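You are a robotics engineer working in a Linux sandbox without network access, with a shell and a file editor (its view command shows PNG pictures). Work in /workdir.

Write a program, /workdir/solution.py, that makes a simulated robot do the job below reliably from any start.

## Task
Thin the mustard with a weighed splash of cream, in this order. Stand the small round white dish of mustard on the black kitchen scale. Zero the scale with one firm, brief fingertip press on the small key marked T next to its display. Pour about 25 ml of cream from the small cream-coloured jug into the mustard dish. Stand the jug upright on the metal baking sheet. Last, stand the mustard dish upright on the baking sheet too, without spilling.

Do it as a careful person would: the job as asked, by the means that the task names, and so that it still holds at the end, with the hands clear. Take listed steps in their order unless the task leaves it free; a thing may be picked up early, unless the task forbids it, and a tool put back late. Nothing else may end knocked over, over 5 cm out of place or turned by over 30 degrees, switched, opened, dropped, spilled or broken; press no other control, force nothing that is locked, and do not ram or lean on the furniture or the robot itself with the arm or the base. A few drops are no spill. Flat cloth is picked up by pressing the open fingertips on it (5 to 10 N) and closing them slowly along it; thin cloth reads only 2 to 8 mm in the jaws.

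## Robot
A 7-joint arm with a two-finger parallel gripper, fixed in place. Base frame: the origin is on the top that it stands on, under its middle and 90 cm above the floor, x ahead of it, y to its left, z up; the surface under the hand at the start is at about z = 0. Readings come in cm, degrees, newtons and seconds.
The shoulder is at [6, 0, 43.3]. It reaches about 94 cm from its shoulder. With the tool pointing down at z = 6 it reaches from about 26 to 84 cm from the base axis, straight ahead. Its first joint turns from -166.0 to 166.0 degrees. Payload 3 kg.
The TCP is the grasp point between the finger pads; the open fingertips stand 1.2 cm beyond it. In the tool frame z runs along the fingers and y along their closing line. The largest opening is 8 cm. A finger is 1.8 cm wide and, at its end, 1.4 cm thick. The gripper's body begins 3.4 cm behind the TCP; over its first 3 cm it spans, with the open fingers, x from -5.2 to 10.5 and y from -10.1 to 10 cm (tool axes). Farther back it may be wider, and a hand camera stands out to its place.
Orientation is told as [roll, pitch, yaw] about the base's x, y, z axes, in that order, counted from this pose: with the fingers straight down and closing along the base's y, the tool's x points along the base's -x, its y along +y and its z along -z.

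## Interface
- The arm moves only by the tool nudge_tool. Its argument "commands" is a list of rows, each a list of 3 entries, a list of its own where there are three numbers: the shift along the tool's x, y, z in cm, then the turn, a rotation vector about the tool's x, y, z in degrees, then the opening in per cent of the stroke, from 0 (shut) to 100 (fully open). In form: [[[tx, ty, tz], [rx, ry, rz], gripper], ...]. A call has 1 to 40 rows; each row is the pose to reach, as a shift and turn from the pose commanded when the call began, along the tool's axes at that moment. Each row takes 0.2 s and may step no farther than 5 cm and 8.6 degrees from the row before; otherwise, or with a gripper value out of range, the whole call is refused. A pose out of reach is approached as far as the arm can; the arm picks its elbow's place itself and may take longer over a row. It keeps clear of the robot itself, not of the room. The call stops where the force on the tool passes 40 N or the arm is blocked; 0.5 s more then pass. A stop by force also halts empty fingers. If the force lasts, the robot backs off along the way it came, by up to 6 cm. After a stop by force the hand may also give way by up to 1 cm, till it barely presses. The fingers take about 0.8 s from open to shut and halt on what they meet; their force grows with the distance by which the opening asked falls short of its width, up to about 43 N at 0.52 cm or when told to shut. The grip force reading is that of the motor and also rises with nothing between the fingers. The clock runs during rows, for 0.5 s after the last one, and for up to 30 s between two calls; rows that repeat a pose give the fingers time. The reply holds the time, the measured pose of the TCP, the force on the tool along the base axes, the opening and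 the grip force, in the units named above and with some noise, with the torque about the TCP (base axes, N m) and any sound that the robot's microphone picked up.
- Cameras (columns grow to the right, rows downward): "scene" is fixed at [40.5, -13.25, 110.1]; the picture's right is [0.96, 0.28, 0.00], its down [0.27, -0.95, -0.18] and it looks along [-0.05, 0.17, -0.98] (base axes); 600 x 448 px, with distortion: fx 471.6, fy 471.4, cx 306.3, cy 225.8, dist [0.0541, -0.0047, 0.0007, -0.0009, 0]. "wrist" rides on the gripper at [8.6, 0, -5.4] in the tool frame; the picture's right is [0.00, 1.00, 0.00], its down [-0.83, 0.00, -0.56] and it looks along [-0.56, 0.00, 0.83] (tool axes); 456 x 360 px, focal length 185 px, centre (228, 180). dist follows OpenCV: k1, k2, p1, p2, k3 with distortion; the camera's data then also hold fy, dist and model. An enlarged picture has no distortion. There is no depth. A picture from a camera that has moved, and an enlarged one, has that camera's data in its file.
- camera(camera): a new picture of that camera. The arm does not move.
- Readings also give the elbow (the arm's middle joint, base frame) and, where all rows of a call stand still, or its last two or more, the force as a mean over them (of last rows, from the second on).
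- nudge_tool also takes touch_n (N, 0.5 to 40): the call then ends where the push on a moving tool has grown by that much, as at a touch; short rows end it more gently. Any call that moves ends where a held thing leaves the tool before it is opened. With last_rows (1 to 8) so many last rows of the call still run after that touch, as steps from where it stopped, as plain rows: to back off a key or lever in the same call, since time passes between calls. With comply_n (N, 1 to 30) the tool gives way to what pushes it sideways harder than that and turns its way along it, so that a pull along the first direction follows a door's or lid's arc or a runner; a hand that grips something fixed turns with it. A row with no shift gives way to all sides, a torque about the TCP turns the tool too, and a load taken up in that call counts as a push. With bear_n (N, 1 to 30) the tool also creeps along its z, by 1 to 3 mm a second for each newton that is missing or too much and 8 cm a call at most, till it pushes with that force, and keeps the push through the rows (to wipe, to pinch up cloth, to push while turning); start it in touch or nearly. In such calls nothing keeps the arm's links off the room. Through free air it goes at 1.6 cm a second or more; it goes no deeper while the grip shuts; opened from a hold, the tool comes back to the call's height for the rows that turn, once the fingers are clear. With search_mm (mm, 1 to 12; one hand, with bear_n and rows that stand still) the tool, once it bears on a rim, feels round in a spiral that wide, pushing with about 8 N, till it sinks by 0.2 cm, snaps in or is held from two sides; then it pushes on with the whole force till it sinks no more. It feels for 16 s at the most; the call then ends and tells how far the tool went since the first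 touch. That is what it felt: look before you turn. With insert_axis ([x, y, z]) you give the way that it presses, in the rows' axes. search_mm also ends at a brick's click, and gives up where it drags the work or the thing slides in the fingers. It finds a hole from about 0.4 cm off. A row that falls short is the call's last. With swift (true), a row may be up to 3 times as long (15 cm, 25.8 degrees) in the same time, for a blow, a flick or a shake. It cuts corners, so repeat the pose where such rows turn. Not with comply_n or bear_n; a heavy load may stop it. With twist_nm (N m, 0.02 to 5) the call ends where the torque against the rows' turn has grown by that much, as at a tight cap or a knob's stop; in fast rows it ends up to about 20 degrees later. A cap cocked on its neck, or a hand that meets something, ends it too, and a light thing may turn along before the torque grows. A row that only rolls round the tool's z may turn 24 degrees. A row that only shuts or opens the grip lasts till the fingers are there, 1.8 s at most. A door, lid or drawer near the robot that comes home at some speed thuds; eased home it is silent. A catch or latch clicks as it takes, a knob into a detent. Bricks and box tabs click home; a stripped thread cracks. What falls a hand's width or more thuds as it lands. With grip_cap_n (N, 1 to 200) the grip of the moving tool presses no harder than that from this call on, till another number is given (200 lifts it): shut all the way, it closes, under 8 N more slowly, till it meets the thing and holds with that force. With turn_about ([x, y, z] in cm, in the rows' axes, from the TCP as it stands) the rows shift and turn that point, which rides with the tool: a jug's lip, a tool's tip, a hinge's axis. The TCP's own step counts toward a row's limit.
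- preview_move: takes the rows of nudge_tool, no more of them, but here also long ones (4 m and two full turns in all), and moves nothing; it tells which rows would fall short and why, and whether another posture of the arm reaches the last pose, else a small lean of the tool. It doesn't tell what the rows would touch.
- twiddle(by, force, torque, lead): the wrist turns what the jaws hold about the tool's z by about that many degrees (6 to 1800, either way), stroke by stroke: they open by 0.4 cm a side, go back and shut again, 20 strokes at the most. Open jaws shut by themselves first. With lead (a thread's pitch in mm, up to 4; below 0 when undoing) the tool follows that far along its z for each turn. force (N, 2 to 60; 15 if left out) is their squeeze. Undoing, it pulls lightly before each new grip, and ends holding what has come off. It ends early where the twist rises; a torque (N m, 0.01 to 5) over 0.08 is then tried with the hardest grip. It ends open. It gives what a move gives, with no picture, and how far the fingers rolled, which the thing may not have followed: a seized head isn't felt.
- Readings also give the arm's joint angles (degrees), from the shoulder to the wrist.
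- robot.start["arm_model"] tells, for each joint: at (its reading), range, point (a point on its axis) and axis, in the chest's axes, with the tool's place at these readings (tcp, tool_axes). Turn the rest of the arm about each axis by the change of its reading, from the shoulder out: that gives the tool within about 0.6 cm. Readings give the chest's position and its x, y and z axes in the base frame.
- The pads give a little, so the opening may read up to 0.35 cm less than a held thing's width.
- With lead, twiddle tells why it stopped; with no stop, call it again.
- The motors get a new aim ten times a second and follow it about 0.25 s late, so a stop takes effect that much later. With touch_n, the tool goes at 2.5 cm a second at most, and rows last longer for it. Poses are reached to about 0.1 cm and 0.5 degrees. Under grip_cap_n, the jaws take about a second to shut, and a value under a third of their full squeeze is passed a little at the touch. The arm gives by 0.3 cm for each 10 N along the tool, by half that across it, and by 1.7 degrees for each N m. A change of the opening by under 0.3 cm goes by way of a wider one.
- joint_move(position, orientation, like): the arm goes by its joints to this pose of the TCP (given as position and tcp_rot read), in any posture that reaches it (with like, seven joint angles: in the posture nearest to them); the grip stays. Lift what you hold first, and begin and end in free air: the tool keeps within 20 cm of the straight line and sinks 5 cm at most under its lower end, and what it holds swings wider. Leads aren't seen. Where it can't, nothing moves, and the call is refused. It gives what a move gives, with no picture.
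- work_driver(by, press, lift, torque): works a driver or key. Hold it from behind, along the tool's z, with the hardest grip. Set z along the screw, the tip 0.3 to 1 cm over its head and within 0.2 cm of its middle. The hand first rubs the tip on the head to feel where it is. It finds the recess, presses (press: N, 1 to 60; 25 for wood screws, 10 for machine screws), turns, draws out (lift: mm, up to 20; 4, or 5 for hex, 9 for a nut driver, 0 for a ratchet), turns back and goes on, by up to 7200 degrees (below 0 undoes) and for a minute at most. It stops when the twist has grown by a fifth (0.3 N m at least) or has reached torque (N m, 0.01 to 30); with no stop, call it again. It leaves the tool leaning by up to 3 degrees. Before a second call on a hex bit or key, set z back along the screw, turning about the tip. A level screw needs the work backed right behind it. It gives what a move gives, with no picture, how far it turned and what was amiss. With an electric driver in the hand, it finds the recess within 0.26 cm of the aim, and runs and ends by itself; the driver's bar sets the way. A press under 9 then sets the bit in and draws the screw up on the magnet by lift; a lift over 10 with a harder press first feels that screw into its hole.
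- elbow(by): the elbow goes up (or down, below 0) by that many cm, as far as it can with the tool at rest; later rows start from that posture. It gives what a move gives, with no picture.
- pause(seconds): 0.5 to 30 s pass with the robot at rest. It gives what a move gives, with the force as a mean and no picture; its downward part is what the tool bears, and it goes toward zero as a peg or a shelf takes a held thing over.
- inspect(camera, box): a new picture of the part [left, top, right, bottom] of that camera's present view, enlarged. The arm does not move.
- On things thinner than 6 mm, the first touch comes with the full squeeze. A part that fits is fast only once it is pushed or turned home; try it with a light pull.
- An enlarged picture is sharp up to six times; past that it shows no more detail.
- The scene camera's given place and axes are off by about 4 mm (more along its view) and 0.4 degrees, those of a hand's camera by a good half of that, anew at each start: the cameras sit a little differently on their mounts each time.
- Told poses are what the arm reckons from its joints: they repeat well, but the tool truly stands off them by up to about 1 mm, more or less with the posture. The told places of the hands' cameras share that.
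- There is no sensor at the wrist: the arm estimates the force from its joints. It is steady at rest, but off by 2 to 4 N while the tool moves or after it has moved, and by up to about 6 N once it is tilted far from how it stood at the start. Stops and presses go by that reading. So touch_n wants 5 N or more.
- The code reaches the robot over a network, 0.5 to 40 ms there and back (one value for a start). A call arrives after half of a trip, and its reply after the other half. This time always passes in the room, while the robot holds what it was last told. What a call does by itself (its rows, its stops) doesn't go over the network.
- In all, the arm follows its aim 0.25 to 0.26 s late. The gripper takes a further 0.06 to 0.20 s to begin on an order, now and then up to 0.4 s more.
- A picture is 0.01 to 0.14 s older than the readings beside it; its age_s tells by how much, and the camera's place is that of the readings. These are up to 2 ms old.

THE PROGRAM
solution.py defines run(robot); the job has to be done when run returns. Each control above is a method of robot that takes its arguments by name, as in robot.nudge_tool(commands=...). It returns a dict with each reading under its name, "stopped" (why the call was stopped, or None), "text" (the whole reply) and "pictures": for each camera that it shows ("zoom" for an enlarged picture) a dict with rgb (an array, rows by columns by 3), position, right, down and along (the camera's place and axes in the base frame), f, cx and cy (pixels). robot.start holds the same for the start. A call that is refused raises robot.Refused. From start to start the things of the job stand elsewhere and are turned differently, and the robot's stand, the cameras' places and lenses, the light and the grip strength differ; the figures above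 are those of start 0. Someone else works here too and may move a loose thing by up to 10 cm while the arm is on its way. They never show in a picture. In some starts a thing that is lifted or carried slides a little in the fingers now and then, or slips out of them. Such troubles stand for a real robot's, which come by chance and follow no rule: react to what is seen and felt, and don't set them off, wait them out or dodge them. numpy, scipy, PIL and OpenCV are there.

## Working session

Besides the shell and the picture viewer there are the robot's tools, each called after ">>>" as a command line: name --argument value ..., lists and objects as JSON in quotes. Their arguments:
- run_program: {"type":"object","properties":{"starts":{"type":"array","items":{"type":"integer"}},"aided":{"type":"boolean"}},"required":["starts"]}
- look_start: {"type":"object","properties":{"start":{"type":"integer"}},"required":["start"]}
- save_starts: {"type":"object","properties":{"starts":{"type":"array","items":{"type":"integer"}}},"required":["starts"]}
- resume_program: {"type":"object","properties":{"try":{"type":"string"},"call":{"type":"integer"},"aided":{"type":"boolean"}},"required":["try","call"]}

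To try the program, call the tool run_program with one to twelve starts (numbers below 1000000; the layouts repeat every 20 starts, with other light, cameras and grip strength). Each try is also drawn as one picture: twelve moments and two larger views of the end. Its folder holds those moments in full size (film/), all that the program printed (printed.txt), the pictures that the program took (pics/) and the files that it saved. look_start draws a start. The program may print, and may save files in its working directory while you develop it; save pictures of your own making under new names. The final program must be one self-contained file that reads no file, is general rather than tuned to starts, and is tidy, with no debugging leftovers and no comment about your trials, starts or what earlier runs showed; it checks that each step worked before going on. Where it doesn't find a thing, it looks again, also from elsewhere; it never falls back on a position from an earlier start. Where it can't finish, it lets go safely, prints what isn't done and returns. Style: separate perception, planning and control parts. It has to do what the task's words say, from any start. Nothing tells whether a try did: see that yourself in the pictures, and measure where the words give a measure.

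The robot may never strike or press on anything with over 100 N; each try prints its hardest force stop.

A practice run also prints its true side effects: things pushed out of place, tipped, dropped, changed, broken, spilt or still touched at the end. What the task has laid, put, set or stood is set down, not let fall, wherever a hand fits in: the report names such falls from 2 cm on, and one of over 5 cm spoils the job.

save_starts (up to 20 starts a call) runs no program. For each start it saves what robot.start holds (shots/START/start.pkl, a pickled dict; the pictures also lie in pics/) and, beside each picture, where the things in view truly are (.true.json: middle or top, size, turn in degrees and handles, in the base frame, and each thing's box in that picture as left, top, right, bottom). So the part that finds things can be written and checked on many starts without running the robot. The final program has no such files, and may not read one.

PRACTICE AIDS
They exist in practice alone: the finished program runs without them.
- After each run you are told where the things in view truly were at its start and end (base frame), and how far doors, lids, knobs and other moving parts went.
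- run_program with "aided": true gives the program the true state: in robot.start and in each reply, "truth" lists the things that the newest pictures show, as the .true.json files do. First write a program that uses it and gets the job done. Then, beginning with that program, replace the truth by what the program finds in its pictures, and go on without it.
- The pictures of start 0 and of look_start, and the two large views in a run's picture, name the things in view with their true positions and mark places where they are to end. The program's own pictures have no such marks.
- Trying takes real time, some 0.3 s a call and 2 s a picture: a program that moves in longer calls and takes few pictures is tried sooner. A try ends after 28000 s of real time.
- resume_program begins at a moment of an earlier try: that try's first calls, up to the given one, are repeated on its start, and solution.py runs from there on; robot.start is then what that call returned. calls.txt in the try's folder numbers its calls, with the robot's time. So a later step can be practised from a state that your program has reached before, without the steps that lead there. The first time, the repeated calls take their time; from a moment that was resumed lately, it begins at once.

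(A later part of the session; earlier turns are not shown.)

View /tmp/m.png

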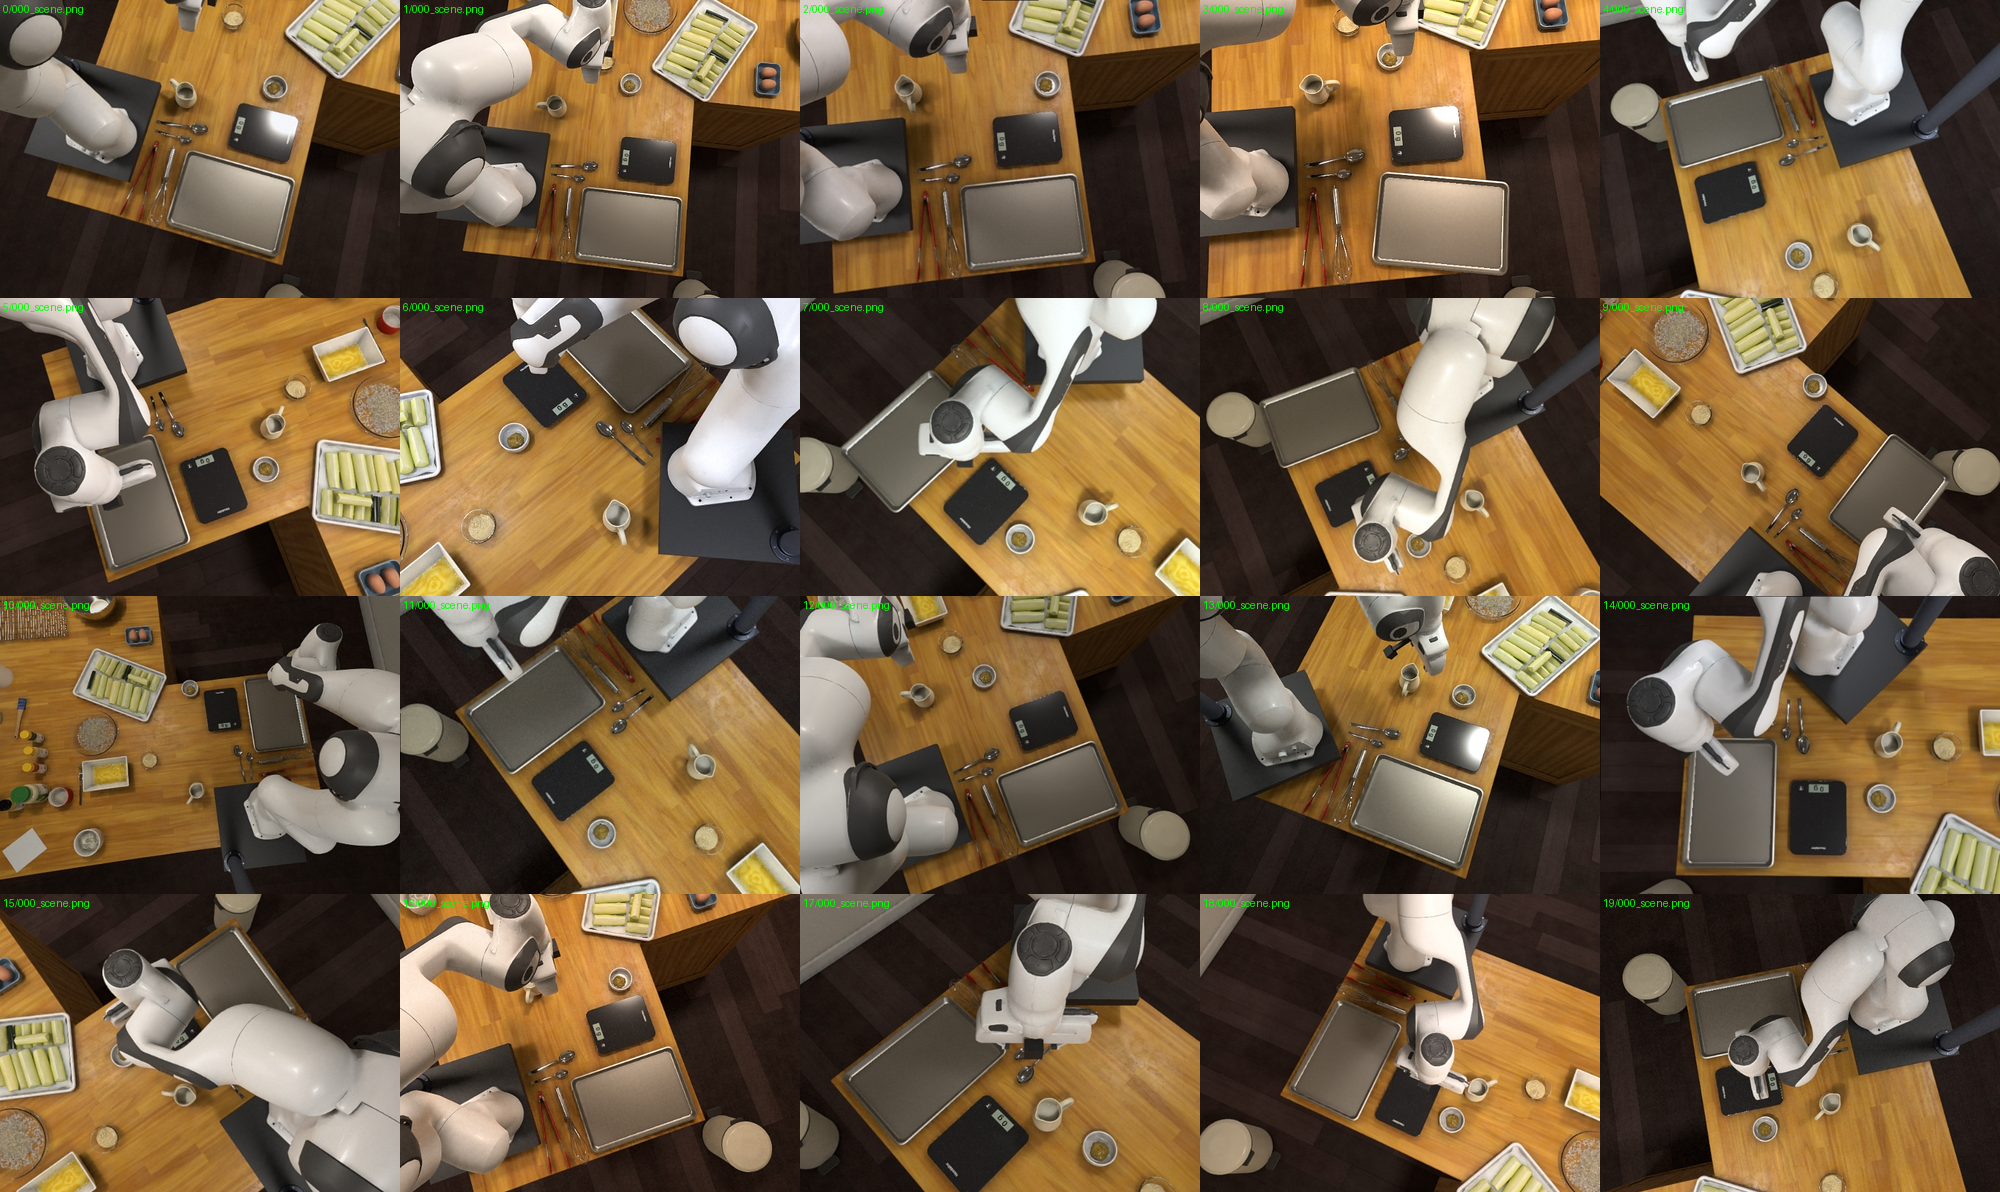

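```bash
cd /workdir && python3 -c "
import sys; sys.path.insert(0,'dev')
import kin; print(kin.RG.tolist()); print(kin.AT)"; for i in 2 4 8 14; do echo == $i; grep inhand runs/008_start$i/log.txt | sed -e 's/ g [0-9.]* q/ q/' | cut -c1-135 | awk '{k=$0; sub(/.*inhand/,"",k); sub(/yawrel.*/,"",k); if ($2!="pour" || $3=="62.0" || $3=="67.0") print}'; done
```

```text
[[-164.0, 164.0], [-99.0, 99.0], [-164.0, 164.0], [6.0, 174.0], [-164.0, 164.0], [-33.0, 179.0], [-209.0, 119.0]]
[ 63.13  -7.73   2.81 150.27   0.67  37.58  65.43]
== 2
 10.2 shut [60.1 33.4  2.9] w 0.53 q [36, 55, -4, 99, 8, 26, -2]  inhand [ 0.1 -3.9  1.3] tilt 0 yawrel 185  
 12.1 lift [60.  33.4  7. ] w 0.53 q [36, 49, -5, 103, 8, 28, -2]  inhand [ 0.  -3.9  1.3] tilt 0 yawrel 185  
 15.4 carry [56.8 16.   6.9] w 0.53 q [28, 40, -8, 125, 19, 16, 4]  inhand [ 0.  -3.9  1.4] tilt 0 yawrel 184  
 16.7 put [56.7 16.   5.3] w 0.53 q [28, 42, -7, 124, 19, 15, 4]  inhand [ 0.  -3.9  1.3] tilt 0 yawrel 185  
 18.3 put touch [56.8 16.   4.7] w 0.53 q [28, 44, -7, 123, 19, 14, 4]  inhand [ 0.1 -3.9  1.3] tilt 0 yawrel 185 stopped in row 5: the
 19.2 open [56.8 16.   4.7] w 2.41 q [27, 43, -6, 123, 20, 14, 3]  inhand [ 0.  -3.9  1.2] tilt 0 yawrel 185  
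 40.4 shut [16.8 25.7  8.5] w 1.26 q [-36, -42, 131, 159, 106, 32, -103]  inhand [-3.8  0.   3.5] tilt 0 yawrel 180  
 42.3 lift [16.9 25.6 12.5] w 1.26 q [-30, -32, 122, 164, 94, 27, -95]  inhand [-3.8  0.   3.6] tilt 1 yawrel 180  
 47.7 carry [39.6  7.  14.4] w 1.26 q [-78, -47, 111, 156, 87, 44, -103]  inhand [-3.3  0.   4. ] tilt 8 yawrel 180  
 50.4 carry [46.8 -4.  13.5] w 1.26 q [-104, -55, 113, 144, 85, 49, -117]  inhand [-3.3 -0.   4. ] tilt 9 yawrel 180  
 55.1 tilt [51.9  4.3 15.9] w 1.26 q [-95, -73, 110, 123, 47, 68, -76]  inhand [-2.5  0.1  4.5] tilt 54 yawrel 180  
 58.8 tilt [52.8  5.7 15.8] w 1.26 q [-98, -81, 111, 110, 36, 81, -69]  inhand [-2.6 -0.   4.5] tilt 71 yawrel 180  
 61.3 pour 62.0 [53.5  6.8 15.9] w 1.26 q [-101, -82, 113, 102, 27, 88, -64]  inhand [-2.5  0.   4.5] tilt 81 yawrel 179  
 74.6 pour 67.0 [53.9  7.4 16.4] w 1.26 q [-103, -84, 113, 97, 23, 92, -62]  inhand [-2.5 -0.1  4.4] tilt 86 yawrel 176  
 79.7 back [51.9  4.2 15.9] w 1.26 q [-97, -69, 112, 123, 43, 65, -74]  inhand [-2.5 -0.   4.4] tilt 55 yawrel 180  
 83.4 back [46.8 -4.  13.6] w 1.26 q [-109, -48, 117, 145, 80, 42, -116]  inhand [-2.5  0.   4.5] tilt 19 yawrel 180  
 87.0 carry [ 33.6 -14.6  12.9] w 1.26 q [-117, -47, 114, 159, 93, 42, -89]  inhand [-1.2  0.   4.9] tilt 35 yawrel 180  
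 88.7 put [ 33.6 -14.5   9.6] w 0.0 q [-122, -52, 122, 156, 101, 43, -91]  inhand [-2.2 -0.2  2.5] tilt 43 yawrel 177 stopped in row 6:
 89.7 put touch [ 33.6 -14.5   9.5] w 0.0 q [-122, -52, 122, 156, 101, 43, -92]  inhand [-2.2 -0.3  2.5] tilt 43 yawrel 177 stopped in 
 90.8 open [ 33.6 -14.5   9.4] w 4.0 q [-122, -52, 122, 156, 101, 43, -92]  inhand [-2.2 -1.4  2.5] tilt 45 yawrel 186  
101.4 shut [56.8  8.1  4.7] w 0.53 q [-111, -68, 127, 120, 86, 48, -41]  inhand [-0.1  4.   1.3] tilt 0 yawrel 183  
102.8 lift [56.9  8.1  6.9] w 0.53 q [-109, -65, 125, 122, 84, 49, -41]  inhand [-0.   4.   1.4] tilt 0 yawrel 184  
107.3 carry [ 61.9 -16.4   7. ] w 0.53 q [-140, -72, 122, 108, 81, 54, -120]  inhand [-0.   4.   1.3] tilt 0 yawrel 183  
109.0 put [ 61.9 -16.6   3.9] w 0.53 q [-142, -75, 125, 106, 83, 53, -121]  inhand [-0.   3.9  1.4] tilt 0 yawrel 183  
110.4 put touch [ 61.9 -16.6   3.3] w 0.53 q [-142, -75, 126, 105, 83, 53, -121]  inhand [-0.1  3.9  1.3] tilt 0 yawrel 183 stopped in 
111.3 open [ 61.9 -16.6   3.3] w 2.44 q [-142, -75, 126, 105, 83, 53, -121]  inhand [-0.1  3.9  1.3] tilt 0 yawrel 183  
== 4
 11.1 shut [39.9 42.1  2.9] w 0.48 q [50, 46, 1, 121, -2, 13, -3]  inhand [0.1 3.9 1.3] tilt 0 yawrel 17  
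 13.0 lift [39.9 41.9  6.9] w 0.48 q [50, 40, 1, 124, -2, 16, -2]  inhand [0.1 4.  1.4] tilt 1 yawrel 17  
 18.5 carry [56.7 12.9  6.8] w 0.48 q [22, 39, -5, 127, 13, 14, 5]  inhand [0.1 3.9 1.4] tilt 0 yawrel 16  
 19.9 put [56.8 13.1  5.3] w 0.48 q [21, 42, -4, 126, 14, 13, 4]  inhand [0.1 3.9 1.4] tilt 0 yawrel 16  
 21.3 put touch [56.8 13.1  4.7] w 0.48 q [20, 42, -4, 125, 14, 13, 4]  inhand [0.  3.9 1.3] tilt 0 yawrel 16 stopped in row 4: the for
 22.2 open [56.8 13.   4.7] w 2.38 q [20, 42, -4, 125, 14, 13, 4]  inhand [0.1 3.9 1.3] tilt 0 yawrel 16  
 51.6 shut [12.4 48.6  8.5] w 1.24 q [56, 37, 20, 132, -44, 18, -191]  inhand [-3.9 -0.   3.5] tilt 0 yawrel 180  
 53.5 lift [12.4 48.6 12.5] w 1.24 q [50, 31, 27, 135, -39, 21, -195]  inhand [-3.9 -0.1  3.5] tilt 1 yawrel 179  
 62.0 carry [38.  23.9 13.9] w 1.24 q [40, 17, -3, 154, 2, 9, -114]  inhand [-3.8  0.   3.6] tilt 1 yawrel 271  
 68.3 carry [39.7 12.  14.4] w 1.24 q [42, 13, -16, 160, 30, 8, -61]  inhand [-3.9 -0.1  3.6] tilt 0 yawrel 180  
 71.0 carry [46.7  0.9 13.5] w 1.24 q [27, 20, -19, 151, 32, 12, -80]  inhand [-3.8 -0.   3.5] tilt 1 yawrel 179  
 75.8 tilt [51.8  9.  15.9] w 1.24 q [60, 37, -41, 124, 3, 55, -42]  inhand [-3.7 -0.   3.7] tilt 38 yawrel 180  
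 79.5 tilt [52.7 10.5 15.8] w 1.24 q [60, 49, -40, 108, -1, 75, -38]  inhand [-3.7 -0.   3.8] tilt 55 yawrel 180  
 82.0 pour 62.0 [53.4 11.6 15.9] w 1.24 q [59, 56, -38, 98, -3, 87, -38]  inhand [-3.8 -0.   3.8] tilt 65 yawrel 179  
 95.2 pour 67.0 [53.7 12.2 16.4] w 1.24 q [59, 60, -39, 93, -4, 93, -38]  inhand [-3.7 -0.   3.7] tilt 70 yawrel 180  
100.2 back [51.8  9.1 15.9] w 1.24 q [60, 38, -41, 123, 3, 56, -42]  inhand [-3.7 -0.   3.8] tilt 38 yawrel 180  
103.9 back [46.6  0.9 13.5] w 1.24 q [27, 20, -19, 151, 31, 12, -80]  inhand [-3.7 -0.   3.8] tilt 3 yawrel 180  
107.5 carry [33.6 -9.5 12.7] w 1.24 q [9, 15, -11, 164, 72, 3, -73]  inhand [-3.7  0.   3.7] tilt 3 yawrel 180  
109.2 put [33.6 -9.5  9.5] w 1.24 q [3, 24, -4, 156, 96, 2, -97]  inhand [-3.7  0.   3.7] tilt 3 yawrel 180  
110.3 put touch [33.6 -9.5  9.4] w 1.24 q [3, 25, -4, 155, 98, 2, -98]  inhand [-3.7  0.   3.8] tilt 3 yawrel 180 stopped in row 3: the
111.2 open [33.6 -9.5  9.4] w 4.05 q [3, 25, -4, 155, 98, 2, -98]  inhand [-3.5  0.   4. ] tilt 0 yawrel 180  
123.4 shut [56.7 13.   4.7] w 0.51 q [74, 68, -53, 118, 86, 49, -36]  inhand [0.  3.9 1.3] tilt 0 yawrel 17  
124.7 lift [56.7 12.9  6.9] w 0.51 q [76, 67, -56, 120, 83, 50, -34]  inhand [0.  3.9 1.4] tilt 1 yawrel 17  
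129.2 carry [ 62.  -11.5   6.8] w 0.4 q [47, 72, -58, 111, 83, 55, -117]  inhand [0.  3.9 1.9] tilt 0 yawrel 12  
130.7 put [ 62.  -11.5   3.9] w 0.4 q [45, 74, -55, 108, 84, 53, -116]  inhand [-0.   3.9  2. ] tilt 0 yawrel 11  
131.9 put touch [ 62.  -11.4   3.8] w 0.4 q [44, 74, -55, 108, 84, 53, -117]  inhand [0.  3.9 1.9] tilt 1 yawrel 12 stopped in row 3: t
132.8 open [ 61.9 -11.4   3.8] w 2.42 q [44, 74, -55, 108, 84, 53, -117]  inhand [0.  3.9 1.9] tilt 0 yawrel 12  
== 8
 10.1 shut [42.6 40.8  2.9] w 0.44 q [45, 47, 2, 119, -7, 14, 1]  inhand [0.1 3.9 1.3] tilt 0 yawrel 352  
 12.0 lift [42.6 40.6  6.9] w 0.44 q [44, 41, 3, 122, -7, 17, 1]  inhand [0.1 3.9 1.4] tilt 1 yawrel 352  
 17.1 carry [56.9 13.1  6.8] w 0.42 q [19, 39, -3, 127, 8, 15, 8]  inhand [0.  3.9 1.4] tilt 1 yawrel 350  
 18.4 put [56.8 13.   5.3] w 0.42 q [19, 41, -3, 126, 9, 13, 8]  inhand [0.  3.9 1.4] tilt 1 yawrel 349  
 20.0 put touch [56.8 13.   4.8] w 0.42 q [18, 42, -2, 125, 9, 12, 8]  inhand [-0.   3.9  1.4] tilt 0 yawrel 349 stopped in row 5: the 
 21.1 open [56.8 13.   4.7] w 2.42 q [18, 42, -2, 125, 9, 12, 8]  inhand [0.  3.9 1.4] tilt 0 yawrel 349  
 49.6 shut [14.8 43.3  8.5] w 1.25 q [60, 32, 11, 141, -38, 10, -179]  inhand [-3.8 -0.   3.5] tilt 0 yawrel 180  
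 51.5 lift [14.8 43.3 12.5] w 1.25 q [53, 25, 19, 144, -34, 14, -182]  inhand [-3.8 -0.   3.5] tilt 0 yawrel 180  
 60.1 carry [38.4 18.6 13.9] w 1.25 q [43, 15, -9, 158, 15, 8, -108]  inhand [-3.3 -0.1  4. ] tilt 9 yawrel 249  
 65.4 carry [39.7 12.  14.5] w 1.25 q [48, 14, -20, 160, 36, 8, -65]  inhand [-3.3 -0.   4. ] tilt 8 yawrel 180  
 68.1 carry [46.8  0.8 13.5] w 1.25 q [30, 20, -21, 151, 35, 12, -82]  inhand [-3.3 -0.   4. ] tilt 9 yawrel 180  
 72.8 tilt [51.8  9.1 16. ] w 1.25 q [62, 38, -44, 123, 5, 56, -43]  inhand [-3.6 -0.   4.2] tilt 46 yawrel 180  
 76.5 tilt [52.8 10.4 15.7] w 1.25 q [62, 51, -42, 108, 2, 75, -40]  inhand [-3.5 -0.1  4.2] tilt 63 yawrel 180  
 79.0 pour 62.0 [53.4 11.6 15.9] w 1.25 q [61, 58, -41, 98, -1, 87, -39]  inhand [-3.6 -0.   4.2] tilt 73 yawrel 179  
 92.2 pour 67.0 [53.8 12.2 16.4] w 1.25 q [60, 61, -40, 92, -2, 93, -39]  inhand [-3.5 -0.   4.2] tilt 78 yawrel 179  
 97.3 back [51.9  9.  15.9] w 1.25 q [62, 39, -43, 123, 5, 56, -43]  inhand [-3.5 -0.   4.2] tilt 46 yawrel 180  
101.0 back [46.8  0.9 13.5] w 1.25 q [30, 20, -21, 151, 35, 13, -82]  inhand [-3.6 -0.   4.2] tilt 11 yawrel 180  
104.7 carry [ 36.4 -13.1  12.8] w 1.25 q [15, 18, -23, 160, 62, 8, -70]  inhand [-3.5 -0.   4.2] tilt 11 yawrel 180  
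106.4 put [ 36.4 -13.1  10.1] w 1.25 q [5, 24, -12, 154, 81, 5, -87]  inhand [-3.6 -0.   4.1] tilt 9 yawrel 180  
108.3 put touch [ 36.5 -13.    8.8] w 1.25 q [5, 27, -12, 153, 79, 6, -85]  inhand [-4.3  0.   3.4] tilt 0 yawrel 180 stopped in row 7:
109.2 open [ 36.6 -12.9   8.8] w 4.06 q [6, 27, -13, 153, 77, 6, -82]  inhand [-4.3 -0.1  3.4] tilt 0 yawrel 180  
121.3 shut [56.8 13.   4.7] w 0.44 q [40, 46, -20, 122, 46, 20, -18]  inhand [-0.   3.9  1.3] tilt 0 yawrel 349  
122.8 lift [56.8 12.9  6.9] w 0.44 q [42, 43, -22, 124, 44, 21, -16]  inhand [0.  3.9 1.3] tilt 0 yawrel 349  
127.9 carry [ 64.7 -16.7   6.7] w 0.44 q [0, 48, -14, 108, 25, 27, -92]  inhand [0.1 3.9 1.3] tilt 1 yawrel 349  
129.4 put [ 64.8 -16.7   4. ] w 0.44 q [-2, 52, -13, 105, 25, 26, -92]  inhand [-0.   3.9  1.4] tilt 0 yawrel 349  
130.9 put touch [ 64.8 -16.7   3.4] w 0.44 q [-2, 53, -13, 104, 25, 25, -92]  inhand [0.  3.9 1.4] tilt 0 yawrel 349 stopped in row 5: 
131.8 open [ 64.8 -16.6   3.4] w 2.42 q [-2, 53, -13, 105, 25, 25, -92]  inhand [0.  3.9 1.4] tilt 0 yawrel 349  
== 14
 11.8 shut [25.2 47.1  2.9] w 0.53 q [47, 47, 14, 124, -44, 15, -31]  inhand [-0.1  3.9  1.3] tilt 0 yawrel 267  
 13.7 lift [25.3 47.2  7. ] w 0.53 q [44, 40, 18, 127, -41, 18, -32]  inhand [-0.1  4.   1.3] tilt 1 yawrel 266  
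 18.6 carry [45.2 35.1  6.9] w 0.53 q [34, 39, 6, 126, -14, 15, 8]  inhand [0.  4.  1.4] tilt 0 yawrel 266  
 19.9 put [45.1 35.2  5.3] w 0.53 q [34, 42, 6, 125, -14, 14, 8]  inhand [0.1 4.1 1.4] tilt 0 yawrel 266  
 21.4 put touch [45.2 35.3  4.7] w 0.53 q [35, 43, 5, 125, -15, 13, 8]  inhand [0.1 4.1 1.3] tilt 0 yawrel 266 stopped in row 5: the fo
 22.3 open [45.2 35.2  4.7] w 2.44 q [35, 43, 5, 124, -15, 14, 8]  inhand [0.  4.  1.3] tilt 0 yawrel 266  
 39.7 shut [ 4.  32.6  8.4] w 1.26 q [93, 27, -12, 157, -56, -6, 118]  inhand [-4.   0.   3.4] tilt 0 yawrel 180  
 41.6 lift [ 4.1 32.6 12.5] w 1.26 q [79, 16, 3, 163, -43, 1, 105]  inhand [-4.   0.   3.5] tilt 0 yawrel 180  
 47.0 carry [33.8 22.4 14.7] w 1.26 q [2, 14, 27, 160, -40, 10, -35]  inhand [-4.2  0.   3.4] tilt 0 yawrel 180  
 49.8 carry [46.6 19.6 13.5] w 1.26 q [-6, 25, 26, 143, -37, 18, -50]  inhand [-4.  -0.   3.7] tilt 4 yawrel 180  
 54.5 tilt [44.3 29.  15.9] w 1.26 q [25, 30, 21, 124, -47, 60, -22]  inhand [-4.  -0.   3.7] tilt 39 yawrel 180  
 58.2 tilt [44.1 30.6 15.7] w 1.26 q [35, 39, 18, 112, -49, 80, -19]  inhand [-3.9  0.1  3.6] tilt 56 yawrel 180  
 60.7 pour 62.0 [43.7 31.8 15.9] w 1.26 q [41, 44, 16, 104, -49, 92, -18]  inhand [-3.9  0.1  3.6] tilt 66 yawrel 180  
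 74.0 pour 67.0 [43.6 32.6 16.4] w 1.26 q [44, 47, 16, 100, -50, 98, -18]  inhand [-3.9  0.1  3.7] tilt 71 yawrel 180  
 79.0 back [44.4 28.9 15.9] w 1.26 q [24, 30, 22, 124, -47, 61, -22]  inhand [-4.1  0.   4. ] tilt 41 yawrel 180  
 82.8 back [46.6 19.6 13.4] w 1.26 q [-7, 25, 26, 143, -37, 18, -50]  inhand [-4.1  0.   4. ] tilt 5 yawrel 180  
 86.3 carry [44.7  2.9 13. ] w 1.26 q [-12, 18, 11, 155, -26, 8, -22]  inhand [-3.7  0.1  4.4] tilt 10 yawrel 181  
 88.0 put [44.7  2.8  9.6] w 1.26 q [-6, 26, 3, 153, -29, 2, -19]  inhand [-4.2  0.1  4. ] tilt 3 yawrel 180  
 89.5 put touch [44.7  2.8  9.1] w 1.26 q [-4, 26, 2, 152, -29, 2, -18]  inhand [-4.4  0.1  3.7] tilt 0 yawrel 180 stopped in row 5: th
 90.6 open [44.7  2.9  9.2] w 3.95 q [-4, 26, 2, 152, -29, 3, -18]  inhand [-4.4 -0.   3.7] tilt 0 yawrel 180  
101.2 shut [45.1 35.2  4.8] w 0.55 q [21, 45, 16, 123, -38, 18, 25]  inhand [-0.1  4.   1.4] tilt 0 yawrel 267  
102.5 lift [45.1 35.3  6.8] w 0.55 q [20, 42, 17, 124, -37, 19, 24]  inhand [0.  4.  1.4] tilt 0 yawrel 267  
107.0 carry [66.3 21.6  6.9] w 0.55 q [-9, 56, 29, 99, -43, 36, -59]  inhand [-0.2  3.9  1.4] tilt 1 yawrel 267  
108.8 put [66.1 21.5  3.9] w 0.55 q [-7, 60, 28, 96, -44, 35, -59]  inhand [-0.2  3.9  1.4] tilt 0 yawrel 267  
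110.3 put touch [66.2 21.6  3.3] w 0.55 q [-7, 61, 27, 96, -44, 34, -59]  inhand [-0.1  4.   1.3] tilt 0 yawrel 267 stopped in row 5: t
111.2 open [66.1 21.5  3.4] w 2.44 q [-7, 61, 27, 96, -44, 34, -59]  inhand [-0.2  3.9  1.3] tilt 0 yawrel 267  
```

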